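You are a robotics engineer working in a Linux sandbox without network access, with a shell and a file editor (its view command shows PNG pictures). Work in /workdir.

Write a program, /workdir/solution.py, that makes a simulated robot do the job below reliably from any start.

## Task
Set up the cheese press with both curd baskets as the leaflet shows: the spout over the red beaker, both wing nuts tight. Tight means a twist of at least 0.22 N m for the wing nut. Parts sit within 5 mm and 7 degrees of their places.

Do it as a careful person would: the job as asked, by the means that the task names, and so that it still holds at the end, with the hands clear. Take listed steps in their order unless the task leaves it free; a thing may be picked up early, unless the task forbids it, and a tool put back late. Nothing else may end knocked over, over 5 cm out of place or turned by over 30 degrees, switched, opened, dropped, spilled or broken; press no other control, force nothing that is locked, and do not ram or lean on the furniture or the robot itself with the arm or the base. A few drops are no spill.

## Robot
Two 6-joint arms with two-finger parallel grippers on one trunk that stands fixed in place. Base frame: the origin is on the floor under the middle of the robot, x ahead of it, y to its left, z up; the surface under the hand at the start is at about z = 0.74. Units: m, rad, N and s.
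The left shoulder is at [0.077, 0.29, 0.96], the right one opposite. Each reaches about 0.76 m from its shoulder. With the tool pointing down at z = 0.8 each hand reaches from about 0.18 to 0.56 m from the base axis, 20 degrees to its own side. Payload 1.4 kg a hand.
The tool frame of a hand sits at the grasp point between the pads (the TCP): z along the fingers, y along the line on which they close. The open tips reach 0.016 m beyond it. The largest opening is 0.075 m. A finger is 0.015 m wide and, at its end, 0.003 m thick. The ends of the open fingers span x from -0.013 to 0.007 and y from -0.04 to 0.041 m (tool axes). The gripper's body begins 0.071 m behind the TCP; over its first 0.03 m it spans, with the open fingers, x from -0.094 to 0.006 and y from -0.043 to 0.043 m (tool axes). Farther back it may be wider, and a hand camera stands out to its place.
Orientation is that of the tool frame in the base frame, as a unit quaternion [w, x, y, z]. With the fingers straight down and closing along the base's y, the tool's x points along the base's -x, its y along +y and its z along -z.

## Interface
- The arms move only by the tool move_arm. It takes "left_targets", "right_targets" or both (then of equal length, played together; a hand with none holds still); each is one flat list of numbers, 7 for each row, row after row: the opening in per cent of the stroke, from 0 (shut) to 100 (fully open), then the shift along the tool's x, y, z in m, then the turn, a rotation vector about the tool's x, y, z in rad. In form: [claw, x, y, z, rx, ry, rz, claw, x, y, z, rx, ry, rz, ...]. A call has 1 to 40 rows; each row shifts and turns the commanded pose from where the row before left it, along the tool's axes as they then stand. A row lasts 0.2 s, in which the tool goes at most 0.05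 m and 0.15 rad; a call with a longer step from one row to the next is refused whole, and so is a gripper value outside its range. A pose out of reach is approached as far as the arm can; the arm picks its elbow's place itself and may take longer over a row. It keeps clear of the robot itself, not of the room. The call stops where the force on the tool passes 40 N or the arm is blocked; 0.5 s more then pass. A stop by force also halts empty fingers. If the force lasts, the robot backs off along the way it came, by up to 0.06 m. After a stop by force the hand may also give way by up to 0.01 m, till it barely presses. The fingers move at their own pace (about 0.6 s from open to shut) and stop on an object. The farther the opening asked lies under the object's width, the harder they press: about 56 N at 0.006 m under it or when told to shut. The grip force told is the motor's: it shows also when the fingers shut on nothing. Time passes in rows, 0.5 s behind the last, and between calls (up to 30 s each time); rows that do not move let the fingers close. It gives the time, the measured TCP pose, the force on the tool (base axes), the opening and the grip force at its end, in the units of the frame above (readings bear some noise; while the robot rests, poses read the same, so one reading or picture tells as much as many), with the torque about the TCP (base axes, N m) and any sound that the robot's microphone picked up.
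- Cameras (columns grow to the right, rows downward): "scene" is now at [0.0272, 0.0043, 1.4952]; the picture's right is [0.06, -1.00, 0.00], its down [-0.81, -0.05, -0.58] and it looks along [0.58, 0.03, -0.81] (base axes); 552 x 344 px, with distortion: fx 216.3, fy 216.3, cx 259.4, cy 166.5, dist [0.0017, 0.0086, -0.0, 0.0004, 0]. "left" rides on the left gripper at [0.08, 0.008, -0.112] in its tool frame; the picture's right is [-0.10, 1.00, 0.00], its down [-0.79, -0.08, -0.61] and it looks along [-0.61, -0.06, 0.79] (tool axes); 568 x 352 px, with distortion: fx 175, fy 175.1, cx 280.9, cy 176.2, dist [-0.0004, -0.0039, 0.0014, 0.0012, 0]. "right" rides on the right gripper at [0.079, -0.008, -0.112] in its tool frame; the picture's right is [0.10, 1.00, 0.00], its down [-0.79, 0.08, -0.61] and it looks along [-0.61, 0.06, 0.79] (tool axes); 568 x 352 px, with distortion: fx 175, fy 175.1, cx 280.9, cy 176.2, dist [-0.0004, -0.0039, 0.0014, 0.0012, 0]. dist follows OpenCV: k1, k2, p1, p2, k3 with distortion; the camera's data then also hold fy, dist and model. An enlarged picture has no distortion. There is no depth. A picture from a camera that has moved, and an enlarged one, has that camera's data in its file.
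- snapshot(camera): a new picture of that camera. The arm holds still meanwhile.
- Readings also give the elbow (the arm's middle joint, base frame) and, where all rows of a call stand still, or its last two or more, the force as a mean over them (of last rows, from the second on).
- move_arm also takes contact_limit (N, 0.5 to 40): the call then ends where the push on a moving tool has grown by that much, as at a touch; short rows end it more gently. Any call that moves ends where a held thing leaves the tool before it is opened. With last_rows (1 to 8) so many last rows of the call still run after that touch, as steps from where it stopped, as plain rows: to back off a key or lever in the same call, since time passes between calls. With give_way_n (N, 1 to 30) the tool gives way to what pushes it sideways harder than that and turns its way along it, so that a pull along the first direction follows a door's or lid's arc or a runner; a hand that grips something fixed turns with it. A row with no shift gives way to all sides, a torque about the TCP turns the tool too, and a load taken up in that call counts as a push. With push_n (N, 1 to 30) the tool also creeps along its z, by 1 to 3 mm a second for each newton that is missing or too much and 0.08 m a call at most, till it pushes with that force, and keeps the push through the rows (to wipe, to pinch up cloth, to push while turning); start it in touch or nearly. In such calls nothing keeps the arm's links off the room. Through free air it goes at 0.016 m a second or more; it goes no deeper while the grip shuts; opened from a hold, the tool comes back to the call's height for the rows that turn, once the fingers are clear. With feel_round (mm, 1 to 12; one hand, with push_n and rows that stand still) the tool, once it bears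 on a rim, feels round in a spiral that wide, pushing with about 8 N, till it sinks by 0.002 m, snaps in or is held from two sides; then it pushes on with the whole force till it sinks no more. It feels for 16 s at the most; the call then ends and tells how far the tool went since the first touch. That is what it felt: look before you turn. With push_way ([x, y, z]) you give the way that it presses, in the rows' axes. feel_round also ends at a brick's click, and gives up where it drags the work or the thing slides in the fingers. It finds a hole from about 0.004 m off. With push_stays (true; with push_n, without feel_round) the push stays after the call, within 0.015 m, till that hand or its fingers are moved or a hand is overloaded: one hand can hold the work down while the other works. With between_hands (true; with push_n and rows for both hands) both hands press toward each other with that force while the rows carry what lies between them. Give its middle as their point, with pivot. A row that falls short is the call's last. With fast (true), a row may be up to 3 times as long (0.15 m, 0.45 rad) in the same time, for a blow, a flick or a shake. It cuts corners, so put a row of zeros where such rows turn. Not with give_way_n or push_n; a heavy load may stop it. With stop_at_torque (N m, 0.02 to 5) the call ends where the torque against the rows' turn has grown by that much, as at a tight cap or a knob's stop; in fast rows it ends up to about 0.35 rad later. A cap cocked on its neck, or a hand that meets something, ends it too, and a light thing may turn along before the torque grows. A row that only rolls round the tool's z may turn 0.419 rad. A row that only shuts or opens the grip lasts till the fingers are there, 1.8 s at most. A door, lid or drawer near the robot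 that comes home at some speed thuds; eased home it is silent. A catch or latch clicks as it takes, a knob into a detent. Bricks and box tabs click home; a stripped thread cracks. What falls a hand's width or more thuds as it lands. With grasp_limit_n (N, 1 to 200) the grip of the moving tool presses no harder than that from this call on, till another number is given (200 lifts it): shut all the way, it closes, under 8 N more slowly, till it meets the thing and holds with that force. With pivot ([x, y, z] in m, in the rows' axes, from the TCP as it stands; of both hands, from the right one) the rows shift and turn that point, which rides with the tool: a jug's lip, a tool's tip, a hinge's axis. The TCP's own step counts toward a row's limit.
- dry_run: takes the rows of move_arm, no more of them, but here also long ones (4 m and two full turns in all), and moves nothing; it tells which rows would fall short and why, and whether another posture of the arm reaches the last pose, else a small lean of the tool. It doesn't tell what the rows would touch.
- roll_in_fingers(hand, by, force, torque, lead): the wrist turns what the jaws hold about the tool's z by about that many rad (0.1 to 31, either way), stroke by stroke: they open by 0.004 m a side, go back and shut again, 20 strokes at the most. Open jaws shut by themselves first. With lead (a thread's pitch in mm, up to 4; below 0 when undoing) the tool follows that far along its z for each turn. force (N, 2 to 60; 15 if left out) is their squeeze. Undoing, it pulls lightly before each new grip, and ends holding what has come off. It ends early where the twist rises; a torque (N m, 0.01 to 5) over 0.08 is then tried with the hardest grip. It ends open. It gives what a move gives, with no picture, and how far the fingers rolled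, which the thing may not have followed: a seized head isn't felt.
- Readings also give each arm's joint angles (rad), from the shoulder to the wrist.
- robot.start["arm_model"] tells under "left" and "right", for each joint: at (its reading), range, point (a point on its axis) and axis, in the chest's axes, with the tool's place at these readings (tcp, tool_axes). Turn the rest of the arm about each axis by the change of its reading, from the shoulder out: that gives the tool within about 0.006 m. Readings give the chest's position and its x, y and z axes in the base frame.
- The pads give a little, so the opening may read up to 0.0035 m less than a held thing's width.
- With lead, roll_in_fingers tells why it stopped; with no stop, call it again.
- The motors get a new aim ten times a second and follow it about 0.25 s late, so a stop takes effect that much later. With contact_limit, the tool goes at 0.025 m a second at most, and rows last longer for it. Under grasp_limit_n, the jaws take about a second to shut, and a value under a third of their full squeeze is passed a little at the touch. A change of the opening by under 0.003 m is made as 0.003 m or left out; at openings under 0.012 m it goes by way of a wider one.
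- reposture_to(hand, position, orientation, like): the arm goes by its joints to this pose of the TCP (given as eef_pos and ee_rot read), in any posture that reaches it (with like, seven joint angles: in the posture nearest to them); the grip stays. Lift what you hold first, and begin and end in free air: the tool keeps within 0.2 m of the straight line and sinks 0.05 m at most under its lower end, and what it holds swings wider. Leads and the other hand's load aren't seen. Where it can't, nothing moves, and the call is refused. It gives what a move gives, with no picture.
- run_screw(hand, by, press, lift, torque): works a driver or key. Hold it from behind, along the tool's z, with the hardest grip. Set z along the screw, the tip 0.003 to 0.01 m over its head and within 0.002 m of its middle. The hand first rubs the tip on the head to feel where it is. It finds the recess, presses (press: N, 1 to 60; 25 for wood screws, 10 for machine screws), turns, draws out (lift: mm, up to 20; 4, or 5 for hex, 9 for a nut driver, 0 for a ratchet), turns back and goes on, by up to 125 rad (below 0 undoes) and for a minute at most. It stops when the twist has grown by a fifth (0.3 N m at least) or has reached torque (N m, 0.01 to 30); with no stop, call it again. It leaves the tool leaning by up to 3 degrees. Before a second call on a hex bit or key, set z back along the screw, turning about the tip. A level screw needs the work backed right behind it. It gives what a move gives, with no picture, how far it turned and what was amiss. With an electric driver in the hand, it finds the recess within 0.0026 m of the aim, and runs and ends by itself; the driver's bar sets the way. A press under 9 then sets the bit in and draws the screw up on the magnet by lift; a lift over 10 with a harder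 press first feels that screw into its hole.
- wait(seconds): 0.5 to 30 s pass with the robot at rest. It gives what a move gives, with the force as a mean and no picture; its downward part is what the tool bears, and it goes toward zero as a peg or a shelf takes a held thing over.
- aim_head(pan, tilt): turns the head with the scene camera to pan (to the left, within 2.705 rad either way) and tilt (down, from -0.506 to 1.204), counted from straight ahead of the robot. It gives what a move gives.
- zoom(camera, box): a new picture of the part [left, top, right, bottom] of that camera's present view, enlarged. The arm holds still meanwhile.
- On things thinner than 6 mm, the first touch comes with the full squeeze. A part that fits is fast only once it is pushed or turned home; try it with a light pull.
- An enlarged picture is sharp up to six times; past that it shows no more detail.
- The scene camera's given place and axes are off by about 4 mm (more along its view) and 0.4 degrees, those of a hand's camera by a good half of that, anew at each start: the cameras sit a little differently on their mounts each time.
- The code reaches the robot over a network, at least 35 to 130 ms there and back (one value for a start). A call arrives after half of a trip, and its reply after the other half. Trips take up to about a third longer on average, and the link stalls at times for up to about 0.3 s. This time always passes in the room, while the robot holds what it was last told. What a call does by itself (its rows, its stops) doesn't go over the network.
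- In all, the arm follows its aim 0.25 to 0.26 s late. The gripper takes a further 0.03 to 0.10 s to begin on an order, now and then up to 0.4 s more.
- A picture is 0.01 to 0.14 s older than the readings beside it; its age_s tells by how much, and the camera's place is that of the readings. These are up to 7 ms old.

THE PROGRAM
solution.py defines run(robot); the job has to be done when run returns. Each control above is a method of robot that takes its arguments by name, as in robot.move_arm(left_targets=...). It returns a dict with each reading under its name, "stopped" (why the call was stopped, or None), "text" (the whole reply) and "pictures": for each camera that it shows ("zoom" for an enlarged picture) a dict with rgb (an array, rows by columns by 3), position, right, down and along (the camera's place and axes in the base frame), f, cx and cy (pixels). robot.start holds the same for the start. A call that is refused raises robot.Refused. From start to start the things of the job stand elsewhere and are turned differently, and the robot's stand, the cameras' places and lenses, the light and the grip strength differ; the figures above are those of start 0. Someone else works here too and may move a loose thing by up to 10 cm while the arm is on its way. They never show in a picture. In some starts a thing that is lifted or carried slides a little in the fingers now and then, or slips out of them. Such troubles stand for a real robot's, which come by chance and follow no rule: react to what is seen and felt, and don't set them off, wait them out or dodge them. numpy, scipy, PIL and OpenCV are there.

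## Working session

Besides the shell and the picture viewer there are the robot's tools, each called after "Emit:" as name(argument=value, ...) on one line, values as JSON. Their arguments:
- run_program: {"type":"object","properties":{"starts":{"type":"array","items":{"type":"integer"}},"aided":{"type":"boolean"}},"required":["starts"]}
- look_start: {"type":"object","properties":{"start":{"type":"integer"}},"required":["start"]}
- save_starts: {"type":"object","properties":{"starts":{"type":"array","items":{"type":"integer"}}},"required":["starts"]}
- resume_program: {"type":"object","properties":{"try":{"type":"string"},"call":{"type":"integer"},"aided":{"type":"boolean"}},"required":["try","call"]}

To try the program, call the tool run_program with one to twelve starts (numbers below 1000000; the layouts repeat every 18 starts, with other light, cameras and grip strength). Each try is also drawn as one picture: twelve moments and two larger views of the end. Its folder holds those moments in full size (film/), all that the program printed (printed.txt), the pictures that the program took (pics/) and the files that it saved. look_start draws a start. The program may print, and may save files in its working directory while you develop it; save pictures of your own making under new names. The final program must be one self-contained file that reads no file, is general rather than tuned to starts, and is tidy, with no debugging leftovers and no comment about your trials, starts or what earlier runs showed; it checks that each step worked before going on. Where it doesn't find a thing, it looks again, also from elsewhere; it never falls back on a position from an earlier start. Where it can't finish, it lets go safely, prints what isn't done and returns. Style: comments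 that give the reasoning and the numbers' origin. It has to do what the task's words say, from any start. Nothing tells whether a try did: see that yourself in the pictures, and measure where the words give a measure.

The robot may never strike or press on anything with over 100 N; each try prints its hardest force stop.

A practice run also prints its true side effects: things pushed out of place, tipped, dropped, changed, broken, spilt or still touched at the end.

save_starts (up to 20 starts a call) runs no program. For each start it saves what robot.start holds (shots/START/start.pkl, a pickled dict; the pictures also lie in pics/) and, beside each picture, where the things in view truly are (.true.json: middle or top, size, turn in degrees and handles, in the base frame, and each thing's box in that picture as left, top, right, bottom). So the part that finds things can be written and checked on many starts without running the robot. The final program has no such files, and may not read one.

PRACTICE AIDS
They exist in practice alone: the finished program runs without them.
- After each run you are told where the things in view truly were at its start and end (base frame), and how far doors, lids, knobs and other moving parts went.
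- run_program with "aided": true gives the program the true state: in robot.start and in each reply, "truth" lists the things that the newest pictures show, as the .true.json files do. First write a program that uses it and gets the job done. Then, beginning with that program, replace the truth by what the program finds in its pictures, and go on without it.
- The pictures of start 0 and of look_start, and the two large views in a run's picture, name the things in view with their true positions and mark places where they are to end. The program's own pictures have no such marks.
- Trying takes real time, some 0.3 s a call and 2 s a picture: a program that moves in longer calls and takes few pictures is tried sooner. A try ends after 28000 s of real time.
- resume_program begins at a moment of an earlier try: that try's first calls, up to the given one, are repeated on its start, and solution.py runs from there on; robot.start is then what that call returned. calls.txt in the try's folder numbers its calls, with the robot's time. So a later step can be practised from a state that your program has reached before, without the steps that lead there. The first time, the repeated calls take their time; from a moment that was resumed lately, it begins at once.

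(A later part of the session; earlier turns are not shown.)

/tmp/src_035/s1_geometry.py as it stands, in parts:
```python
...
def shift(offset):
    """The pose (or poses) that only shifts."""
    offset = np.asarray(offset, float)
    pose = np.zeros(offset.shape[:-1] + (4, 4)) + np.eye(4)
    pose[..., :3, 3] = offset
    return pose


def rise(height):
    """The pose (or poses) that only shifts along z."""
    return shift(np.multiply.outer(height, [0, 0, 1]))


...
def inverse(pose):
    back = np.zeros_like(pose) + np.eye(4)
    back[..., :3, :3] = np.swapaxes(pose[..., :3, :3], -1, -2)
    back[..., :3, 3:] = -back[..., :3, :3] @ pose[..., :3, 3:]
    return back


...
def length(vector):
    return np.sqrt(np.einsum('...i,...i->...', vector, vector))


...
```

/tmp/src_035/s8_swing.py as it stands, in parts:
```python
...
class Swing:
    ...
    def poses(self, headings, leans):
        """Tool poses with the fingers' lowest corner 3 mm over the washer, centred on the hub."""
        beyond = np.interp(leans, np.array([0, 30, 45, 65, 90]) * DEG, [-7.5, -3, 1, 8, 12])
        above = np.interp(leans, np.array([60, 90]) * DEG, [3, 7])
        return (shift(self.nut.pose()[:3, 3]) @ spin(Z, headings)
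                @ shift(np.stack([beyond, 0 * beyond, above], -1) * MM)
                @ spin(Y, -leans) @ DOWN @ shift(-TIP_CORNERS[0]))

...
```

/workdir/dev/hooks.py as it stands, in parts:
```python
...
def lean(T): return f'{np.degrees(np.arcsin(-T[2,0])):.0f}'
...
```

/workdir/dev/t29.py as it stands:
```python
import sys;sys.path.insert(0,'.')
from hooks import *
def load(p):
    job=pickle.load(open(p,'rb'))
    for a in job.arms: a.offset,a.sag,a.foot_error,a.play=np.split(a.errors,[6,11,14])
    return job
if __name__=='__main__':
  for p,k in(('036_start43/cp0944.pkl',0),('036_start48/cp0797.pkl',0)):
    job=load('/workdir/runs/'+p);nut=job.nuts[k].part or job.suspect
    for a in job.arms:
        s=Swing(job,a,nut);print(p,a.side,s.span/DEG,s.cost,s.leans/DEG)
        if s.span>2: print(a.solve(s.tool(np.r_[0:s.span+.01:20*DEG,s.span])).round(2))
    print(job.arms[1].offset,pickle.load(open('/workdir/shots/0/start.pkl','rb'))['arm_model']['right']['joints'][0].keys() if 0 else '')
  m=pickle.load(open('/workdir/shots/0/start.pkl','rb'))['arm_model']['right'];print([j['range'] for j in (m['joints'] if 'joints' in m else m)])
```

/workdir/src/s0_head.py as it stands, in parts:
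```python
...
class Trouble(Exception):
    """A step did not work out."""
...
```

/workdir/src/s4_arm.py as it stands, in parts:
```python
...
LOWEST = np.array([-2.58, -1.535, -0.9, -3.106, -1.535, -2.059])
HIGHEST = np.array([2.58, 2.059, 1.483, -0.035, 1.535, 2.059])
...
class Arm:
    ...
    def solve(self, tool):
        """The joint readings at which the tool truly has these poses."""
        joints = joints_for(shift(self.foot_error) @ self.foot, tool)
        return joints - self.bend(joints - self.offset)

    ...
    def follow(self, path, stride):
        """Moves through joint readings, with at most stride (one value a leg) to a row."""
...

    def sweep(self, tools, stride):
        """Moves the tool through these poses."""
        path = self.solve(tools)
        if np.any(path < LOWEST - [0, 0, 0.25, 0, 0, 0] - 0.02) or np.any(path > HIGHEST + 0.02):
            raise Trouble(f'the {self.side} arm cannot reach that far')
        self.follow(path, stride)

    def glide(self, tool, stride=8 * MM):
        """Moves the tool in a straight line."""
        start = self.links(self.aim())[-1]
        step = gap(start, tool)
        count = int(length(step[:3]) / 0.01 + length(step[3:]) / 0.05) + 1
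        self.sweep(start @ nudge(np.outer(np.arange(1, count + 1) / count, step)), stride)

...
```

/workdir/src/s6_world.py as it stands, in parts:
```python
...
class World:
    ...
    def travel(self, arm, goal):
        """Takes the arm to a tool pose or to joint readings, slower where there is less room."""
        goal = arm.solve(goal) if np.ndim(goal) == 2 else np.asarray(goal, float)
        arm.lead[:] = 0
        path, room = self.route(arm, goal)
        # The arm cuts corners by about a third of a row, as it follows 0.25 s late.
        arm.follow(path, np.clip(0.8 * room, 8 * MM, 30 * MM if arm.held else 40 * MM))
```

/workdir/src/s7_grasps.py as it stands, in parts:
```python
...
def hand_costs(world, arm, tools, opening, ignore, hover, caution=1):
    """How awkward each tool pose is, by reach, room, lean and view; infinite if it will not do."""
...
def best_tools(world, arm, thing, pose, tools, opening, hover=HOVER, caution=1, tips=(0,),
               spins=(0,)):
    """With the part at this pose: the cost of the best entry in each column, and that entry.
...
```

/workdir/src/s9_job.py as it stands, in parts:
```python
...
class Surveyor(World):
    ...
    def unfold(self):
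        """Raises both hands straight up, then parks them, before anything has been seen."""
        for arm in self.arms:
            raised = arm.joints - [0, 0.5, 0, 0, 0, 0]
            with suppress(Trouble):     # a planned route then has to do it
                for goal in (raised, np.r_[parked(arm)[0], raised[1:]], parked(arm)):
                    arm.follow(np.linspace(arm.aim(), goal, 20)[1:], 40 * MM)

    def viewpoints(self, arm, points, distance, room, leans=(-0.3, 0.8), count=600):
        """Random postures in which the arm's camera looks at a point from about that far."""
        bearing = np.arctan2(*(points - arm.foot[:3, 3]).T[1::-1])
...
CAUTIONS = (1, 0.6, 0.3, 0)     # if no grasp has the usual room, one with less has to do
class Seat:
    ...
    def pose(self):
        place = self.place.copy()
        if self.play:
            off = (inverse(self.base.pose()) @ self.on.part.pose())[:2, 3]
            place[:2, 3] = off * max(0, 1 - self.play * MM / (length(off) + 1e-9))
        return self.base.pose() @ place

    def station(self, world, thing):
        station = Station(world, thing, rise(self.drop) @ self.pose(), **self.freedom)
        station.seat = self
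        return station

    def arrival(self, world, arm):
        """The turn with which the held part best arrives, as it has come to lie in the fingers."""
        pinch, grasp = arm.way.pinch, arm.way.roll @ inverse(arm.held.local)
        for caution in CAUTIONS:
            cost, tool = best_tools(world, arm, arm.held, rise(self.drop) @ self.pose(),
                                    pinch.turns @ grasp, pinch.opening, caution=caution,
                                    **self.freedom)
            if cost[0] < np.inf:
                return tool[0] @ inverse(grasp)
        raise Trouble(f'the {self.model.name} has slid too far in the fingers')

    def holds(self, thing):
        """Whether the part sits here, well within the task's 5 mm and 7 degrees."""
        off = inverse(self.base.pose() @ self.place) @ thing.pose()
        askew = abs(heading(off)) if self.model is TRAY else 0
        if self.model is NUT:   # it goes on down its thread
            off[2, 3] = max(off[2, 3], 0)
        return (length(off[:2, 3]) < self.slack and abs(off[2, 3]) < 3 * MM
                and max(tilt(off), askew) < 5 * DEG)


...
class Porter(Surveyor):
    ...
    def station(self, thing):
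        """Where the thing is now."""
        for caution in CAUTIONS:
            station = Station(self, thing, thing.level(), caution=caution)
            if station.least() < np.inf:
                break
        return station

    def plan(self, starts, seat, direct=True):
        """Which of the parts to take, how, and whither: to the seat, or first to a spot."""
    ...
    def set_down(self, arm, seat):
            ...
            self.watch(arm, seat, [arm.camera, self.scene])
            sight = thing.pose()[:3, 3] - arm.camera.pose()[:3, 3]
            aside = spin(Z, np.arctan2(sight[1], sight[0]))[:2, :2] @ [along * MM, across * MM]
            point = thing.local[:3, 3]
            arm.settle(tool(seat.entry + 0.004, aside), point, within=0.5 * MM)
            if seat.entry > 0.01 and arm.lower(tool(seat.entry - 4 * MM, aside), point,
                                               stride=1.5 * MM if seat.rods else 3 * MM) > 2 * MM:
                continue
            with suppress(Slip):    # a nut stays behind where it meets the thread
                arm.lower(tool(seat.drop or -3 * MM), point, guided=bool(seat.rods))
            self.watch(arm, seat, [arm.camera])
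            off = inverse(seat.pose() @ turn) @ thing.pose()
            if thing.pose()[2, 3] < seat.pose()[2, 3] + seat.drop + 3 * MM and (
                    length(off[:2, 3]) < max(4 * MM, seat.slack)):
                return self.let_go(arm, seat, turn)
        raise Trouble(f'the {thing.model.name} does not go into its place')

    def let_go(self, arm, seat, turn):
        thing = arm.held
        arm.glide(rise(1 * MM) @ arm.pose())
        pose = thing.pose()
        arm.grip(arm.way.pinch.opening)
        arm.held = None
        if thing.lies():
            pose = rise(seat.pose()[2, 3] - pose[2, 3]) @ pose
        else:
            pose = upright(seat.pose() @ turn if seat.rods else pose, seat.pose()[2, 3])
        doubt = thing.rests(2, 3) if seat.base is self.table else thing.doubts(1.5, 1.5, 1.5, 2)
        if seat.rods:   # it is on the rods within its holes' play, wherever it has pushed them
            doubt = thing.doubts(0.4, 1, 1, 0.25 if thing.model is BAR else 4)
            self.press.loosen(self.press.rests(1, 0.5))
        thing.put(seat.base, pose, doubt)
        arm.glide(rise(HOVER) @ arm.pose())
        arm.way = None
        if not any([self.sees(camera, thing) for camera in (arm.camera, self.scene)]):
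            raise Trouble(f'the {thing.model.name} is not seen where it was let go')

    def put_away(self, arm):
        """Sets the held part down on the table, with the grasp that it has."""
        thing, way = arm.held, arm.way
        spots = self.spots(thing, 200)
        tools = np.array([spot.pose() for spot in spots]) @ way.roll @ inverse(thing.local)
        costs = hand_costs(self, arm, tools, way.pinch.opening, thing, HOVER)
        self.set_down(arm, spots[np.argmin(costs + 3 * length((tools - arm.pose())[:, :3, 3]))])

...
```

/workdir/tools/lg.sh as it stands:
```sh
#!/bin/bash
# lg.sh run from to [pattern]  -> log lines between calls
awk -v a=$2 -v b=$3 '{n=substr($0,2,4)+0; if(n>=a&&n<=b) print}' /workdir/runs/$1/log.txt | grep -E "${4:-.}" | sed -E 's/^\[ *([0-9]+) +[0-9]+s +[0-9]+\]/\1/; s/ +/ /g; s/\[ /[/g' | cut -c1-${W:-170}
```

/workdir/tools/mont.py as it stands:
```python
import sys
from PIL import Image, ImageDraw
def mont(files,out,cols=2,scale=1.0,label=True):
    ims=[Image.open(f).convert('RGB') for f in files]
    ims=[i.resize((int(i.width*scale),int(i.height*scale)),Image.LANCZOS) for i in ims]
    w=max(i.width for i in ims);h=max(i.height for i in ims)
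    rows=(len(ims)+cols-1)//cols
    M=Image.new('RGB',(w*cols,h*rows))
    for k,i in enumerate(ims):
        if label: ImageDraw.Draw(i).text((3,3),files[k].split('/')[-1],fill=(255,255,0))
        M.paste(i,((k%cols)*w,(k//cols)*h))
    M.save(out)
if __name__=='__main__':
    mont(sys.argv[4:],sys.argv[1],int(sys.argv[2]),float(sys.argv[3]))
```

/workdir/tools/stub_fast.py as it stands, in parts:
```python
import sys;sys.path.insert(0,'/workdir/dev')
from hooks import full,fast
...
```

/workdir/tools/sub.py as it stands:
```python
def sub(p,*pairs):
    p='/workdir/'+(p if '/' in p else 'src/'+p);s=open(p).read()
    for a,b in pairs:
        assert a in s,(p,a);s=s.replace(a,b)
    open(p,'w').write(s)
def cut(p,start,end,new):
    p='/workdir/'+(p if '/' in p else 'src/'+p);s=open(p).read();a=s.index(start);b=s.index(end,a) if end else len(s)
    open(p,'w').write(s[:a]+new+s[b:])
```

```bash
cd /workdir && for s in 38 41 44 45 52 43; do echo "== $s"; W=200 tools/lg.sh 036_start$s 0 9999 'arrival|TROUBLE|>> move|put_away' | tail -12 | head -9; done
```

```text
== 38
717 >> put_away right
717 !! TROUBLE the wing nut has slid too far in the fingers @ arrival:153 < set_down:260 < put_away:318
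719 >> put_away right
719 !! TROUBLE the wing nut has slid too far in the fingers @ arrival:153 < set_down:260 < put_away:318
723 >> put_away right
723 !! TROUBLE the wing nut has slid too far in the fingers @ arrival:153 < set_down:260 < put_away:318
725 >> put_away right
725 !! TROUBLE the wing nut has slid too far in the fingers @ arrival:153 < set_down:260 < put_away:318
727 >> put_away right
== 41
548 >> put_away right
548 !! TROUBLE the washer has slid too far in the fingers @ arrival:153 < set_down:260 < put_away:318
555 >> put_away right
555 !! TROUBLE the washer has slid too far in the fingers @ arrival:153 < set_down:260 < put_away:318
557 >> put_away right
557 !! TROUBLE the washer has slid too far in the fingers @ arrival:153 < set_down:260 < put_away:318
561 >> put_away right
561 !! TROUBLE the washer has slid too far in the fingers @ arrival:153 < set_down:260 < put_away:318
564 >> put_away right
== 44
576 >> put_away left
576 !! TROUBLE the washer has slid too far in the fingers @ arrival:153 < set_down:260 < put_away:318
578 >> put_away left
578 !! TROUBLE the washer has slid too far in the fingers @ arrival:153 < set_down:260 < put_away:318
580 >> put_away left
580 !! TROUBLE the washer has slid too far in the fingers @ arrival:153 < set_down:260 < put_away:318
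583 >> put_away left
583 !! TROUBLE the washer has slid too far in the fingers @ arrival:153 < set_down:260 < put_away:318
584 >> put_away left
== 45
546 >> put_away right
546 !! TROUBLE the washer has slid too far in the fingers @ arrival:153 < set_down:260 < put_away:318
548 >> put_away right
548 !! TROUBLE the washer has slid too far in the fingers @ arrival:153 < set_down:260 < put_away:318
550 >> put_away right
550 !! TROUBLE the washer has slid too far in the fingers @ arrival:153 < set_down:260 < put_away:318
552 >> put_away right
552 !! TROUBLE the washer has slid too far in the fingers @ arrival:153 < set_down:260 < put_away:318
554 >> put_away right
== 52
927 >> put_away right
927 !! TROUBLE the wing nut has slid too far in the fingers @ arrival:153 < set_down:260 < put_away:318
929 >> put_away right
929 !! TROUBLE the wing nut has slid too far in the fingers @ arrival:153 < set_down:260 < put_away:318
933 >> put_away right
933 !! TROUBLE the wing nut has slid too far in the fingers @ arrival:153 < set_down:260 < put_away:318
937 >> put_away right
937 !! TROUBLE the wing nut has slid too far in the fingers @ arrival:153 < set_down:260 < put_away:318
940 >> put_away right
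== 43
670 arrival lean 35 slid [2. 0.3 0.2] [0.2 -0. 0.3]
705 >> move wing nut [0.344 -0.334 0.748] right pinch 0 cost 2.2 lean -30 to press [0.518 -0.048 0.952]
723 arrival lean 60 slid [-0.6 0.3 3.1] [0.8 -0.2 0.3]
936 !! TROUBLE the right arm was short of its aim @ send:222 < send:172 < grip:302 < stroke:99 < screw:581
966 !! TROUBLE the right arm was short of its aim @ send:222 < send:172 < grip:302 < stroke:99 < screw:581
990 !! TROUBLE the right arm was short of its aim @ send:222 < send:172 < grip:302 < stroke:99 < screw:581
1054 !! TROUBLE the right arm was short of its aim @ send:222 < send:172 < grip:302 < stroke:99 < screw:581
1083 !! TROUBLE the right arm was short of its aim @ send:222 < send:172 < grip:302 < stroke:99 < screw:581
1193 >> move wing nut [0.534 -0.125 0.748] right pinch 0 cost 3.0 lean 50 to chassis [0.363 0.018 0.748]
```

View /workdir/runs/036_start51/film.png

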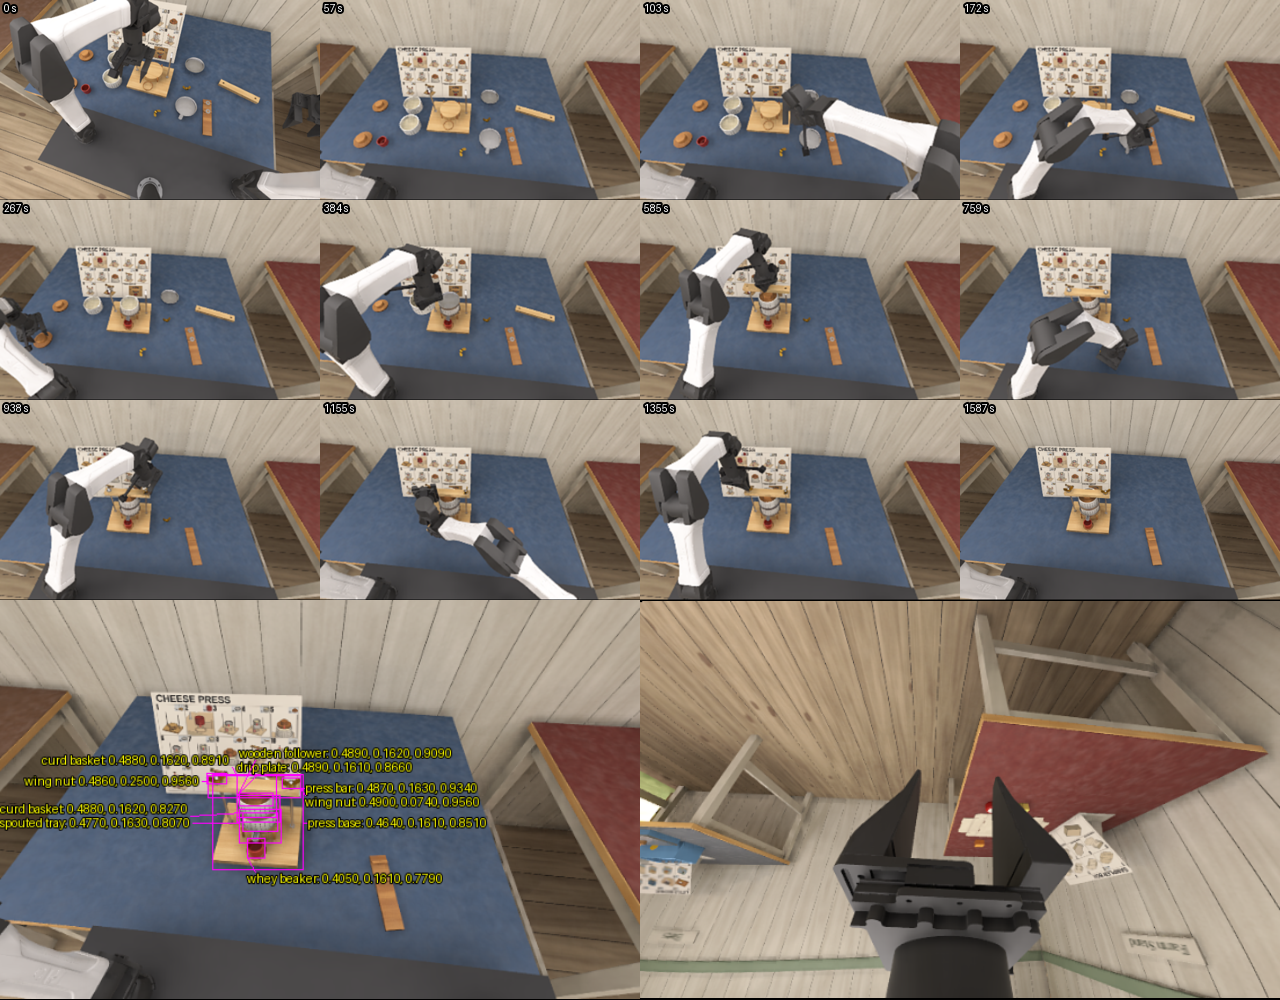

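```bash
cd /workdir && for s in 38 41 44 45 52; do echo "== $s"; n=$(grep -m1 TROUBLE runs/036_start$s/log.txt | cut -c2-5 | tr -d ' '); W=190 tools/lg.sh 036_start$s $((n-28)) $n 'arrival|TROUBLE|>> move|lower|grip|fit (left|right)' | head -12; done
```

```text
== 38
689 lower right above -0.9 miss [0.5 1.3 0.9] F [1.5, 3.1, 2.0]
690 fit right washer n=76 sc=0.89 d=[-0. -0.1 0.2] [-0. -0.1 0. ] chi=0.4 sig=[0.4 0.7 0.6]
690 fit right bar n=210 sc=0.96 d=[0.3 0.1 0.4] [0.4 -0.1 -0. ] chi=2.2 sig=[0.6 0.7 0.7]
690 fit right press n=38 sc=0.95 d=[-0. 0. 0.3] [-0. 0.1 -0. ] chi=1.1 sig=[0.5 0.6 0.4]
692 grip right 36.0 -> 36.3 0.1N
694 fit right washer n=79 sc=0.92 d=[-0.2 -1.3 0.5] [0.2 0.3 0.2] chi=1.0 sig=[1.4 1.5 1.3]
695 >> move wing nut [0.601 -0.106 0.748] right pinch 0 cost 3.0 lean 40 to press [0.456 0.123 0.951]
699 fit right wing nut n=280 sc=0.86 d=[-0.5 0.7 -0.8] [-0. 0.3 0.2] chi=1.0 sig=[1.1 1.3 1.1]
701 fit right wing nut n=285 sc=0.87 d=[-0.1 -0. -0.3] [-0. -0. 0.] chi=0.7 sig=[0.3 0.4 0.4]
712 lower right above 1.1 miss [-0.6 -0.4 -1.1] F [-2.3, -0.7, 3.7]
713 grip right 0.0 -> 42.9 30.3N
715 fit right wing nut n=252 sc=0.89 d=[0.1 -0.5 -0. ] [3.4 0.8 -0.1] chi=1.2 sig=[1.6 1.7 1.5]
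== 41
519 lower right above 3.1 miss [-0.4 -0.3 -3.1] F [2.9, 0.7, 3.1]
522 fit right bar n=450 sc=0.92 d=[0.1 -0.1 -0.1] [0. -0.2 -0. ] chi=0.7 sig=[0.3 0.3 0.3]
522 fit right press n=100 sc=0.79 d=[0.3 0.8 0.2] [0.2 0. -0.1] chi=1.8 sig=[0.9 1.1 0.8]
523 fit right bar n=311 sc=0.94 d=[0. 0.1 -0.1] [0. -0.2 0. ] chi=1.5 sig=[0.2 0.1 0.1]
523 fit right press n=109 sc=0.77 d=[-0.1 0.1 -0. ] [0.1 0. -0. ] chi=1.0 sig=[0.7 0.6 0.1]
525 grip right 52.0 -> 52.1 0.1N
527 fit right bar n=415 sc=0.93 d=[-1.4 0.4 -0.5] [0.2 0.4 0. ] chi=1.2 sig=[1.4 1.3 1.2]
528 >> move washer [0.529 -0.26 0.756] right pinch 0 cost 2.1 lean 20 to press [0.418 -0.019 0.945]
531 fit right washer n=104 sc=0.98 d=[-1.1 -2.7 -1.8] [-0.1 0.3 -0.2] chi=3.3 sig=[1.1 0.9 0.9]
536 fit right washer n=112 sc=0.98 d=[-0.4 0. 0.2] [0.1 0.1 -0. ] chi=1.1 sig=[0.5 0.5 0.6]
541 lower right above -0.8 miss [0.6 -0.8 0.8] F [-7.9, -0.1, 1.5]
542 grip right 0.0 -> 22.1 21.5N
== 44
551 lower left above -0.4 miss [-0.4 0. 0.4] F [1.2, -0.5, 1.0]
553 lower left above 0.4 miss [0.1 0.7 -0.4] F [5.6, 0.2, 3.1]
554 fit left washer n=76 sc=0.78 d=[0. -0. 0.1] [0. 0.1 -0. ] chi=0.4 sig=[0.4 0.5 0.5]
554 fit left bar n=160 sc=0.93 d=[-0.1 -0.5 0.1] [0. -0.1 -0. ] chi=1.0 sig=[0.6 0.6 0.5]
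554 fit left press n=35 sc=0.79 d=[0. -0.1 0.1] [0. 0. -0.] chi=0.6 sig=[0.5 0.5 0.4]
556 grip left 36.0 -> 35.6 0.0N
558 fit left washer n=75 sc=0.74 d=[-1.1 -0.7 0.3] [0.1 0.3 0.2] chi=0.9 sig=[1.4 1.6 1.3]
559 >> move washer [0.382 -0.121 0.756] left pinch 0 cost 2.1 lean 20 to press [0.486 0.119 0.943]
562 fit left washer n=102 sc=0.97 d=[-1.7 -1. 0.8] [-0.2 0.2 -0.1] chi=2.1 sig=[1. 1. 1.]
565 fit left washer n=110 sc=0.97 d=[-0.4 -0.5 0.9] [-0.2 -0. -0.1] chi=2.8 sig=[0.4 0.5 0.6]
571 lower left above -0.5 miss [0.9 0.5 0.5] F [1.0, -1.4, 0.8]
572 grip left 0.0 -> 22.7 23.6N
== 45
524 lower right above 3.8 miss [-1. 0.1 -3.8] F [0.9, 3.3, 4.1]
525 fit right bar not in view
525 fit right press not in view
526 fit right bar n=113 sc=0.93 d=[-0. -0. -0.2] [-0.1 -0. 0. ] chi=0.5 sig=[0.4 0.4 0.5]
526 fit right press n=73 sc=0.90 d=[0.6 -0.5 0.1] [0. -0.1 -0.2] chi=1.2 sig=[1. 1.2 0.8]
528 grip right 52.0 -> 52.3 0.0N
530 fit right bar n=139 sc=0.86 d=[1.3 0. 1. ] [0.1 0.2 0.3] chi=1.4 sig=[1.4 1.3 1.3]
531 >> move washer [0.402 -0.234 0.756] right pinch 0 cost 2.2 lean 20 to press [0.298 0.11 0.944]
534 fit right washer n=104 sc=0.99 d=[-0.4 -0.5 0.2] [0.1 0.2 -0. ] chi=0.9 sig=[1.3 0.9 0.9]
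536 fit right washer n=114 sc=0.99 d=[-0.3 -0.6 0. ] [0. 0.1 -0.1] chi=1.6 sig=[0.5 0.5 0.6]
541 lower right above -0.1 miss [0.7 -1.4 0.1] F [5.2, -0.2, -0.4]
542 grip right 0.0 -> 21.6 21.7N
== 52
901 grip left 58.0 -> 57.7 0.1N
903 fit left wing nut n=249 sc=0.47 d=[0.5 -0.5 -0.1] [-0.3 0.2 0.2] chi=1.0 sig=[1.1 1.4 1.3]
903 fit left wing nut n=279 sc=0.49 d=[1.9 -1.6 1. ] [0.3 -0. 10.7] chi=2.4 sig=[1.2 1.3 1.3]
903 fit left wing nut n=244 sc=0.77 d=[0.3 -0.4 -0.1] [0. -0. 14.6] chi=1.6 sig=[1.4 1.2 1.3]
903 fit left wing nut n=260 sc=0.75 d=[0.1 -0.3 -0. ] [-0.1 -0.2 -14.6] chi=1.5 sig=[1.4 1.2 1.3]
903 fit left wing nut n=313 sc=0.50 d=[-0.2 -0.1 0.2] [0.2 -0.1 -29.9] chi=3.2 sig=[1.3 1.3 1.3]
903 fit left wing nut n=233 sc=0.54 d=[0.7 -0.7 -0.3] [-0.3 -0.1 -7.5] chi=1.4 sig=[1.2 1.4 1.3]
903 fit left wing nut n=244 sc=0.77 d=[0.3 -0.4 -0.1] [0. -0. 14.6] chi=1.6 sig=[1.4 1.2 1.3]
903 fit left bar n=277 sc=0.83 d=[-0. -0. 0.1] [0.2 0. 0.1] chi=0.9 sig=[0.6 0.6 0.5]
903 fit left press n=39 sc=0.90 d=[-0. 0. -0.] [0. -0. -0.] chi=0.4 sig=[0.7 0.9 0.3]
904 grip left 58.0 -> 57.7 0.0N
905 >> move wing nut [0.595 -0.236 0.748] right pinch 0 cost 0.9 lean 25 to chassis [0.381 -0.115 0.748]
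```

```bash
cd /workdir && W=190 tools/lg.sh 036_start41 542 546; ls runs/036_start41/*.pkl | tail -2; cat > dev/t30.py <<'E'
from t29 import *
job=load('/workdir/runs/036_start41/cp0528.pkl')
seat=job.seats[8]
th=min(job.all(WASHER),key=lambda t:length(t.pose()[:3,3]-[.529,-.26,.756]))
th,way,to=job.plan({th:job.station(th)},seat)
arm=way.arm;print(arm.side,way.cost,lean(th.pose()@way.tool),seat.pose()[:3,3],th.pose()[:3,3])
for d in ([0,0,0],[0,0,-1],[0,0,-2],[0,0,-3],[0,0,-4]):
    g=shift(np.array(d)*MM)@way.tool
    print(d,[best_tools(job,arm,th,rise(seat.drop)@seat.pose(),way.pinch.turns@g,way.pinch.opening,caution=c,**seat.freedom)[0] for c in CAUTIONS])
E
cd dev && python t30.py
```

```text
542 grip right 0.0 -> 22.1 21.5N
546 fit right washer n=97 sc=0.95 d=[-0.4 0.6 0.6] [0. 0.3 -0. ] chi=0.6 sig=[1.5 1.5 1.6]
546 !! TROUBLE the washer has slid too far in the fingers @ arrival:153 < set_down:260 < move:212
546 >> recover 
546 >> clear_hands 
runs/036_start41/cp0463.pkl
runs/036_start41/cp0528.pkl
right 2.095445231159234 20 [ 0.4177 -0.0192  0.9447] [ 0.529  -0.2602  0.756 ]
[0, 0, 0] [array([1.2]), array([1.1931]), array([1.188]), array([1.183])]
[0, 0, -1] [array([1.5129]), array([1.4999]), array([1.4903]), array([1.4809])]
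[0, 0, -2] [array([2.2207]), array([2.1867]), array([2.162]), array([2.1379])]
[0, 0, -3] [array([inf]), array([inf]), array([inf]), array([inf])]
[0, 0, -4] [array([inf]), array([inf]), array([inf]), array([inf])]
```

```bash
cd /workdir && W=330 tools/lg.sh 036_start43 880 945 'STOPPED|stroke|bite|settle|grip|>>' | tail -40; sed -n '932,937p' runs/036_start43/calls.txt | cut -c1-300
```

```text
882 bite at 40 play 36 width 15.1
884 grip right 58.0 -> 57.6 0.0N
885 stroke turned 100 tight False span 140 last [0.12 0.03 0.09 0.09] | est-true [0.6 6.9 0.5] true [0.518, -0.057, 0.963] tilt 0 yaw 123.0
890 settle right miss [-0.3 0.2 -0.4] 0.27
891 grip right 0.0 -> 42.8 53.4N
891 bite at 61 play 0 width 42.8
893 grip right 58.0 -> 58.0 0.1N
894 stroke turned 79 tight False span 140 last [0.12 0.03 0.09 0.09 0.13] | est-true [0.7 6.9 0.3] true [0.518, -0.057, 0.963] tilt 0 yaw 47.0
898 settle right miss [-0.5 -0.3 -0.6] 0.42
899 grip right 0.0 -> 15.1 53.1N
899 bite at 39 play 36 width 15.1
901 grip right 58.0 -> 58.3 0.1N
902 stroke turned 101 tight False span 140 last [0.12 0.03 0.09 0.09 0.13 0.12] | est-true [0.8 6.9 0. ] true [0.518, -0.057, 0.963] tilt 0 yaw -57.0
905 settle right miss [0.8 0.4 2.2] 0.44
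906 grip right 0.0 -> 42.8 52.7N
906 bite at 61 play 0 width 42.8
908 grip right 58.0 -> 58.0 0.1N
909 stroke turned 79 tight False span 140 last [0.03 0.09 0.09 0.13 0.12 0.15] | est-true [0.6 6.7 0.8] true [0.518, -0.057, 0.962] tilt 0 yaw -137.0
915 settle right miss [-0.1 -0.8 -1.2] 0.18
916 grip right 0.0 -> 15.1 53.0N
916 bite at 43 play 36 width 15.1
918 grip right 58.0 -> 57.6 0.1N
919 stroke turned 97 tight False span 140 last [0.09 0.09 0.13 0.12 0.15 0.11] | est-true [0.6 6.9 0.4] true [0.518, -0.057, 0.962] tilt 0 yaw 123.0
922 settle right miss [0.7 0.1 0.3] 0.45
923 grip right 0.0 -> 42.8 52.8N
923 bite at 61 play 0 width 42.8
925 grip right 58.0 -> 58.0 0.1N
926 stroke turned 79 tight False span 140 last [0.09 0.13 0.12 0.15 0.11 -0.01] | est-true [0.7 6.7 0.1] true [0.518, -0.057, 0.962] tilt 0 yaw 46.0
931 settle right miss [0.9 0.5 -1. ] 0.16
932 grip right 0.0 -> 15.1 53.0N
932 bite at 41 play 36 width 15.1
934 STOPPED ["right hand out of reach, approached as far as the arm can: row 1 (row 1: the arm can't take that pose from this posture; short by 0.0 m and 0.052 rad)"]
935 grip right 58.0 -> 58.3 0.0N
936 !! TROUBLE the right arm was short of its aim @ send:222 < send:172 < grip:302 < stroke:99 < screw:581
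936 >> recover 
936 >> clear_hands 
941 >> lose wing nut
944 >> survey 
944 >> screw wing nut False
944 >> fill wing nut
932 938.1 s move_arm
933 942.1 s move_arm
934 943.8 s move_arm
935 944.8 s move_arm
936 946.0 s move_arm
937 953.0 s move_arm
```

```bash
cd /workdir && W=250 tools/lg.sh 036_start43 944 1100 'STOPPED|stroke|bite|settle|>> screw|JOLT|TROUBLE' | sed 's/right hand out of reach, approached as far as the arm can//' | head -70
```

```text
944 >> screw wing nut False
961 settle right miss [-1.7 3.1 2.9] 0.30
962 bite at 0 play 12 width 15.5
964 STOPPED [": row 1 (row 1: the arm can't take that pose from this posture; short by 0.0 m and 0.07 rad)"]
966 !! TROUBLE the right arm was short of its aim @ send:222 < send:172 < grip:302 < stroke:99 < screw:581
971 >> screw wing nut False
985 settle right miss [-6.3 2.4 2. ] 0.25
986 bite at 25 play 0 width 42.8
988 STOPPED [": row 1 (row 1: the arm can't take that pose from this posture; short by 0.0 m and 0.052 rad)"]
990 !! TROUBLE the right arm was short of its aim @ send:222 < send:172 < grip:302 < stroke:99 < screw:581
992 JOLT scene press n=272 sc=0.78 d=[4.4 -2.9 0.1] [-0. -0.1 2.4] chi=1.5 sig=[4.6 4.1 0.6]
995 >> screw wing nut False
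1007 settle right miss [-9.2 2.8 -1.7] 0.55
1008 bite at 24 play 36 width 15.1
1011 stroke turned 111 tight False span 135 last [0.11 -0.01 0.11 0.09 0.09 -0.01] | est-true [-0.1 8.6 0.7] true [0.526, -0.06, 0.96] tilt 0 yaw -60.0
1020 settle right miss [-3.3 2.9 -1. ] 0.12
1021 bite at 58 play 0 width 42.8
1024 stroke turned 77 tight False span 135 last [-0.01 0.11 0.09 0.09 -0.01 0.06] | est-true [-3. 8.4 0.3] true [0.529, -0.061, 0.96] tilt 0 yaw -136.0
1033 settle right miss [-7.5 4.1 -1.7] 0.04
1034 bite at 36 play 36 width 15.1
1037 stroke turned 99 tight False span 135 last [0.11 0.09 0.09 -0.01 0.06 0.14] | est-true [-1.6 7.7 0.8] true [0.53, -0.061, 0.959] tilt 0 yaw 122.0
1046 settle right miss [-4.2 3.2 0.3] 0.15
1047 bite at 56 play 0 width 42.8
1052 STOPPED [": row 1 (row 1: the arm can't take that pose from this posture; short by 0.0 m and 0.052 rad)"]
1054 !! TROUBLE the right arm was short of its aim @ send:222 < send:172 < grip:302 < stroke:99 < screw:581
1062 >> screw wing nut False
1075 settle right miss [-3.6 -1.7 3.8] 0.17
1076 bite at 55 play 36 width 15.5
1081 STOPPED [": row 1 (row 1: the arm can't take that pose from this posture; short by 0.0 m and 0.052 rad)"]
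1083 !! TROUBLE the right arm was short of its aim @ send:222 < send:172 < grip:302 < stroke:99 < screw:581
1091 >> screw wing nut False
```

```bash
cd /workdir && cp -r src /tmp/src_036 && cat > /tmp/e1.py <<'E'
import sys;sys.path.insert(0,'/workdir/tools')
from sub import *
cut('s9_job.py','    def arrival(self','    def holds(self','''    def arrival(self, world, arm):
        """The turn with which the held part best arrives, as it has come to lie in the fingers."""
        pinch, grasp = arm.way.pinch, arm.way.roll @ inverse(arm.held.local)
        for short, caution in product(SHORT, CAUTIONS):
            cost, tool = best_tools(world, arm, arm.held, rise(self.drop + short) @ self.pose(),
                                    pinch.turns @ grasp, pinch.opening, caution=caution,
                                    **self.freedom)
            if cost[0] < np.inf:
                return tool[0] @ inverse(grasp)
        raise Trouble(f'the {self.model.name} has slid too far in the fingers')

''')
sub('s9_job.py',('''has to do


class Seat''','''has to do
# A part that lies deep in the fingers is let go this far short, as the fingertips land first.
SHORT = (3 * MM, 10 * MM)


class Seat'''),
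('''        costs = hand_costs(self, arm, tools, way.pinch.opening, thing, HOVER)
''','''        costs = hand_costs(self, arm, rise(SHORT[-1]) @ tools, way.pinch.opening, thing, HOVER)
'''),
('''        arm.glide(rise(1 * MM) @ arm.pose())
''','''        with suppress(Slip):
            arm.glide(rise(1 * MM) @ arm.pose())
'''))
sub('s4_arm.py',('''    def sweep(self, tools, stride):
        """Moves the tool through these poses."""
        path = self.solve(tools)
        if np.any(path < LOWEST - [0, 0, 0.25, 0, 0, 0] - 0.02) or np.any(path > HIGHEST + 0.02):
            raise Trouble(f'the {self.side} arm cannot reach that far')
        self.follow(path, stride)
''','''    def reach(self, tools):
        """Like solve, for poses that the arm is to take now."""
        joints = self.solve(tools)
        if np.any(joints < LOWEST - [0, 0, 0.25, 0, 0, 0] - 0.02) or np.any(joints > HIGHEST + 0.02):
            raise Trouble(f'the {self.side} arm cannot reach that far')
        return joints

    def sweep(self, tools, stride):
        """Moves the tool through these poses."""
        self.follow(self.reach(tools), stride)
'''))
sub('s6_world.py',('goal = arm.solve(goal) if','goal = arm.reach(goal) if'))
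E
python /tmp/e1.py && cat > solution.py <<'E'
import sys;sys.path.insert(0,'/workdir/dev')
from hooks import *
def brief(tag,r):
    print(tag,{k:r[k] for k in r if k.startswith('right_') and 'elbow' not in k},r.get('stopped'),[l for l in r['text'].splitlines() if 'right_' not in l and 'left_' not in l and 'chest' not in l and 'head' not in l and 'clock' not in l][:4])
def run(robot):
    brief('start',robot.start)
    z=[0]*6
    print(robot.dry_run(right_targets=[0]+z)['text'][:700])
    print(robot.dry_run(right_targets=[77]+z)['text'][:700])
    brief('wait',robot.wait(seconds=1))
    brief('open',robot.move_arm(right_targets=([77]+z)*2))
    brief('wait',robot.wait(seconds=1))
    print(robot.dry_run(right_targets=[77]+z)['text'][:700])
    r=robot.move_arm(right_targets=([77]+z)*2);brief('again',r)
    r=robot.reposture_to(hand='right',position=r['right_eef_pos'],orientation=r['right_ee_rot'],like=r['right_joint angles']);brief('repost',r)
    brief('wait',robot.wait(seconds=1))
    r=robot.move_arm(right_targets=([77]+z)*2);brief('again',r)
E
```

```text
(no output)
```

Emit:
resume_program(try="036_start43", call=933, aided=true)

```text
start 43: the program ran to its end; ended at 951 s after 10 calls; force stops 0; side effects: none; picture: runs/037_start43/film.png
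truly, at the start (base frame, m): press base middle [0.526, 0.05, 0.851], turned -90.0 degrees; whey beaker middle [0.341, 0.142, 0.756], turned 155.0 degrees; spouted tray middle [0.42, -0.151, 0.749], turned -86.0 degrees; drip plate middle [0.647, -0.155, 0.752], turned 84.0 degrees; curd basket middle [0.385, 0.316, 0.766], turned 2.0 degrees; wooden follower middle [0.382, 0.474, 0.756], turned -30.0 degrees; curd basket middle [0.596, 0.243, 0.766], turned -159.0 degrees; wooden follower middle [0.623, 0.407, 0.756], turned 83.0 degrees; press bar middle [0.493, -0.438, 0.749], turned -62.0 degrees; steel washer middle [0.468, -0.254, 0.757], turned -89.0 degrees; steel washer middle [0.515, -0.253, 0.757], turned -89.0 degrees; wing nut middle [0.545, -0.126, 0.748], turned 120.0 degrees; wing nut middle [0.352, -0.35, 0.748], turned 38.0 degrees; parts board middle [0.443, -0.255, 0.748], turned -89.0 degrees
truly, at the end (base frame, m): press base middle [0.509, 0.034, 0.851], turned -99.0 degrees; whey beaker middle [0.451, 0.043, 0.779], turned -125.0 degrees; spouted tray middle [0.522, 0.033, 0.807], turned -100.0 degrees; drip plate middle [0.534, 0.03, 0.867], turned 106.0 degrees; curd basket middle [0.531, 0.031, 0.828], turned -114.0 degrees; wooden follower middle [0.532, 0.03, 0.846], turned -40.0 degrees; curd basket middle [0.534, 0.029, 0.892], turned -148.0 degrees; wooden follower middle [0.532, 0.029, 0.91], turned 44.0 degrees; press bar middle [0.533, 0.031, 0.935], turned 81.0 degrees; steel washer middle [0.518, -0.056, 0.945], turned -127.0 degrees; steel washer middle [0.546, 0.117, 0.945], turned 19.0 degrees; wing nut middle [0.545, -0.126, 0.748], turned 120.0 degrees; wing nut middle [0.518, -0.057, 0.961], turned -56.0 degrees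; parts board middle [0.443, -0.255, 0.748], turned -89.0 degrees; leaflet middle [0.853, 0.054, 0.873], turned -85.0 degrees
ight_ee_rot': [0.469, 0.274, 0.819, -0.183], 'right_force': [-2.1, -1.5, 0.3], 'right_mean force': [-2.72, -2.25, 0.26], 'right_moment': [-0.02, 0.24, 0.14], 'right_width': 0.0151, 'right_grasp_force': 53.1, 'right_joint angles': [0.738, 0.831, 0.0, 0.916, 1.159, 2.609, 1.248]} None []
open {'right_eef_pos': [0.5142, -0.058, 0.9624], 'right_ee_rot': [0.477, 0.283, 0.811, -0.189], 'right_force': [-2.4, -1.3, 0.0], 'right_mean force': [-3.53, -4.37, -0.91], 'right_moment': [0.03, 0.12, 0.03], 'right_width': 0.0572, 'right_grasp_force': 0.2, 'right_joint angles': [0.735, 0.843, 0.0, 0.904, 1.169, 2.634, 1.272]} None ["right joints allow a turn about the tool's z of: [0.698, -1.047]"]
wait {'right_eef_pos': [0.5142, -0.0581, 0.9624], 'right_ee_rot': [0.477, 0.282, 0.81, -0.189], 'right_force': [-2.7, -2.6, -0.8], 'right_mean force': [-2.22, -2.26, -0.45], 'right_moment': [0.05, 0.09, 0.05], 'right_width': 0.0572, 'right_grasp_force': 0.1, 'right_joint angles': [0.735, 0.843, 0.0, 0.904, 1.169, 2.634, 1.272]} None []
every row is in reach
again {'right_eef_pos': [0.5143, -0.0582, 0.9624], 'right_ee_rot': [0.477, 0.283, 0.81, -0.189], 'right_force': [-2.7, -2.2, -0.3], 'right_mean force': [-1.98, -2.71, -0.43], 'right_moment': [0.06, 0.13, 0.02], 'right_width': 0.0572, 'right_grasp_force': 0.1, 'right_joint angles': [0.735, 0.843, 0.0, 0.904, 1.169, 2.634, 1.272]} None ["right joints allow a turn about the tool's z of: [0.698, -1.047]"]
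repost {'right_eef_pos': [0.5136, -0.0559, 0.9611], 'right_ee_rot': [0.478, 0.28, 0.811, -0.188], 'right_force': [-3.9, -5.4, -1.1], 'right_moment': [0.04, -0.02, -0.01], 'right_width': 0.0572, 'right_grasp_force': 0.0, 'right_joint angles': [0.738, 0.843, 0.0, 0.909, 1.159, 2.634, 1.267]} None []
wait {'right_eef_pos': [0.5137, -0.0575, 0.9614], 'right_ee_rot': [0.477, 0.281, 0.811, -0.189], 'right_force': [-0.9, 0.3, 0.0], 'right_mean force': [-1.25, -1.38, -0.78], 'right_moment': [0.03, -0.02, -0.01], 'right_width': 0.0572, 'right_grasp_force': 0.0, 'right_joint angles': [0.737, 0.843, 0.0, 0.909, 1.162, 2.635, 1.269]} None []
again {'right_eef_pos': [0.5137, -0.0575, 0.9614], 'right_ee_rot': [0.477, 0.281, 0.811, -0.189], 'right_force': [-1.3, -1.6, -0.7], 'right_mean force': [-0.32, -0.75, -0.89], 'right_moment': [0.03, 0.01, -0.01], 'right_width': 0.0572, 'right_grasp_force': 0.1, 'right_joint angles': [0.737, 0.843, 0.0, 0.909, 1.162, 2.635, 1.269]} None ["right joints allow a turn about the tool's z of: [0.698, -0.873]"]
```

```bash
cd /workdir && head -c 1500 runs/037_start43/printed.txt
```

```text
start {'right_eef_pos': [0.5112, -0.0552, 0.9625], 'right_ee_rot': [0.469, 0.275, 0.819, -0.184], 'right_force': [-4.4, -7.0, -0.9], 'right_moment': [0.01, 0.29, 0.09], 'right_width': 0.0151, 'right_grasp_force': 53.6, 'right_joint angles': [0.738, 0.831, 0.0, 0.916, 1.159, 2.609, 1.248]} None ["right joints allow a turn about the tool's z of: [0.698, -1.047]"]
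every row is in reach
every row is in reach
wait {'right_eef_pos': [0.5112, -0.0551, 0.9625], 'right_ee_rot': [0.469, 0.274, 0.819, -0.183], 'right_force': [-2.1, -1.5, 0.3], 'right_mean force': [-2.72, -2.25, 0.26], 'right_moment': [-0.02, 0.24, 0.14], 'right_width': 0.0151, 'right_grasp_force': 53.1, 'right_joint angles': [0.738, 0.831, 0.0, 0.916, 1.159, 2.609, 1.248]} None []
open {'right_eef_pos': [0.5142, -0.058, 0.9624], 'right_ee_rot': [0.477, 0.283, 0.811, -0.189], 'right_force': [-2.4, -1.3, 0.0], 'right_mean force': [-3.53, -4.37, -0.91], 'right_moment': [0.03, 0.12, 0.03], 'right_width': 0.0572, 'right_grasp_force': 0.2, 'right_joint angles': [0.735, 0.843, 0.0, 0.904, 1.169, 2.634, 1.272]} None ["right joints allow a turn about the tool's z of: [0.698, -1.047]"]
wait {'right_eef_pos': [0.5142, -0.0581, 0.9624], 'right_ee_rot': [0.477, 0.282, 0.81, -0.189], 'right_force': [-2.7, -2.6, -0.8], 'right_mean force': [-2.22, -2.26, -0.45], 'right_moment': [0.05, 0.09, 0.05], 'right_width': 0.0572, 'right_grasp_force': 0.1, 'right_joint angles': [0.735, 0.843, 0.0, 0.904, 1.169, 2.634, 1.272]} None []
every row is
```

```bash
cd /workdir && W=230 tools/lg.sh 036_start48 770 830 'STOPPED|stroke|bite|settle|>> |JOLT|TROUBLE|grip|lower|ONROD|look_in|SOUND|travel|arrival' | head -60; ls runs/036_start48/fits | awk '$1>"0780"' | head -20 | tr '\n' ' '
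```

```text
770 settle right miss [0. 0.2 1. ] 0.32
782 lower right above 0.2 miss [0.9 0.3 -0.2] F [-9.0, -6.3, -1.3]
786 lower right above 3.2 miss [0.2 0.4 -3.2] F [-2.1, -1.6, 1.8]
787 JOLT right wing nut n=232 sc=0.79 d=[-0.8 -0.1 -0.2] [0.5 0. 13.5] chi=1.9 sig=[4.3 4.3 4. ]
787 ONROD wing nut along,across,z [-0.9 -0.5 0.5] elev 4 tilt 0.2
788 STOPPED stopped in row 3 (right hand): the held thing left the tool; the commanded pose is now the measured one
788 !! TROUBLE the right arm was stopped in row 3 (right hand): the held thing left the tool; the commanded pose is now the measured one @ send:222 < send:172 < follow:238 < sweep:245 < glide:252 < let_go:294 < let_go:160 < set_do
788 >> recover 
788 >> clear_hands 
788 >> lose wing nut
789 grip right 58.0 -> 57.8 0.0N
791 travel right to [0.09 -0.6 1.065] q [-1.5 0.01 -0.12 -0.3 0. 0. ]
792 JOLT scene press n=453 sc=0.66 d=[0.8 -1.1 0.1] [0.1 0. -0.5] chi=0.5 sig=[4.6 4.1 0.5]
795 travel left to [0.526 0.12 1.06 ] q [-0.36 0.54 -0.71 -0.47 0.06 0.51]
797 look_in wing nut True | est-true [0.7 1.7 -2.4] true [0.561, 0.112, 0.964] tilt 0 yaw -145.0
797 >> survey 
797 >> screw wing nut False
797 >> fill wing nut
798 travel left to [0.544 0.129 0.99 ] q [-0.36 0.52 -0.4 -0.78 0.05 0.09]
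809 settle left miss [-0.7 -1.5 2.3] 0.33
810 grip left 0.0 -> 15.4 59.8N
810 bite at 3 play 36 width 15.4
812 grip left 58.0 -> 58.0 0.0N
813 stroke turned 137 tight False span 140 last [0.12 0.07] | est-true [1.9 -12.8 7.1] true [0.559, 0.126, 0.954] tilt 11 yaw 72.0
815 grip left 58.0 -> 58.0 0.1N
816 !! TROUBLE the wing nut is not seen on its rod @ height:565 < screw:576
816 >> recover 
816 >> clear_hands 
817 travel left to [0.098 0.607 1.064] q [1.49 0.02 -0.12 -0.3 0.01 0.01]
821 >> lose wing nut
822 travel left to [0.518 0.135 1.027] q [-0.24 0.19 0.07 -1.06 -0.07 1.38]
826 look_in wing nut True | est-true [7.2 -17.4 15.7] true [0.559, 0.126, 0.954] tilt 11 yaw 72.0
826 >> survey 
826 >> screw wing nut False
826 >> fill wing nut
826 >> move wing nut [0.566 0.108 0.958] left pinch 0 cost 4.3 lean 55 to press [0.562 0.112 0.95 ]
827 travel left to [0.565 0.124 1.017] q [-0.16 0.75 -0.78 -0.48 -0.83 -0.91]
830 settle left miss [-1. -1.1 1.5] 0.14
0787.jpg 0792.jpg 0793.jpg 0794.jpg 0796.jpg 0797.jpg 0799.jpg 0801.jpg 0814.jpg 0818.jpg 0819.jpg 0820.jpg 0821.jpg 0825.jpg 0826.jpg 0831.jpg 0834.jpg 0835.jpg 0836.jpg 0837.jpg 
```

```bash
cd /workdir && W=200 tools/lg.sh 036_start48 797 814 'fit' | grep -E 'sc=0\.[5-9]' | tail -14; rm -f view/*; f=runs/036_start48/fits; python tools/mont.py view/a48.png 2 1.0 $f/0787.jpg $f/0797.jpg $f/0801.jpg $f/0814.jpg
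```

```text
799 fit left wing nut n=254 sc=0.86 d=[-1.1 -1. 0.9] [-0.1 -0.2 -0.4] chi=1.3 sig=[1.2 1.2 1.2]
799 fit left wing nut n=222 sc=0.57 d=[-0.6 -1.2 0.6] [-0.4 -0.2 -16.8] chi=2.1 sig=[1.3 1.1 1.2]
799 fit left wing nut n=261 sc=0.80 d=[-1.1 -1. 0.9] [0.2 0.1 29.5] chi=3.3 sig=[1.3 1.4 1.2]
799 fit left wing nut n=254 sc=0.86 d=[-1.1 -1. 0.9] [-0.1 -0.2 -0.4] chi=1.3 sig=[1.2 1.2 1.2]
799 fit left bar n=201 sc=0.81 d=[1.1 -0.8 -0.4] [-0.1 -0. -0.4] chi=2.7 sig=[0.7 0.6 0.6]
799 fit left press n=35 sc=0.84 d=[-0. -0.3 0.2] [-0.1 -0.1 -0.1] chi=1.0 sig=[0.7 0.8 0.4]
801 fit left wing nut n=272 sc=0.87 d=[-0.3 -0.3 -0.5] [-0.1 0.1 -0.2] chi=1.1 sig=[0.9 1. 0.8]
801 fit left wing nut n=239 sc=0.56 d=[-0.1 -0.5 -0.6] [-0.2 0.1 -14.4] chi=1.8 sig=[1. 0.9 0.8]
801 fit left wing nut n=284 sc=0.53 d=[-0.6 -0.1 -0.4] [0. 0.1 -2.9] chi=1.0 sig=[1.1 1.1 0.8]
801 fit left wing nut n=332 sc=0.85 d=[-0.4 -0.3 -0.4] [0.2 0.3 29.7] chi=3.1 sig=[1.1 1.2 0.8]
801 fit left wing nut n=272 sc=0.87 d=[-0.3 -0.3 -0.5] [-0.1 0.1 -0.2] chi=1.1 sig=[0.9 1. 0.8]
801 fit left bar n=213 sc=0.81 d=[1.3 -0.5 -0.5] [0.1 0.1 -0.1] chi=2.3 sig=[0.6 0.5 0.5]
801 fit left press n=40 sc=0.84 d=[0. -0.1 -0. ] [0. -0. -0.] chi=0.3 sig=[0.7 0.8 0.3]
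814 fit left bar n=219 sc=0.63 d=[-0.7 -1.9 -0.4] [-0.4 1.3 0.3] chi=3.8 sig=[1.2 1.2 1. ]
```

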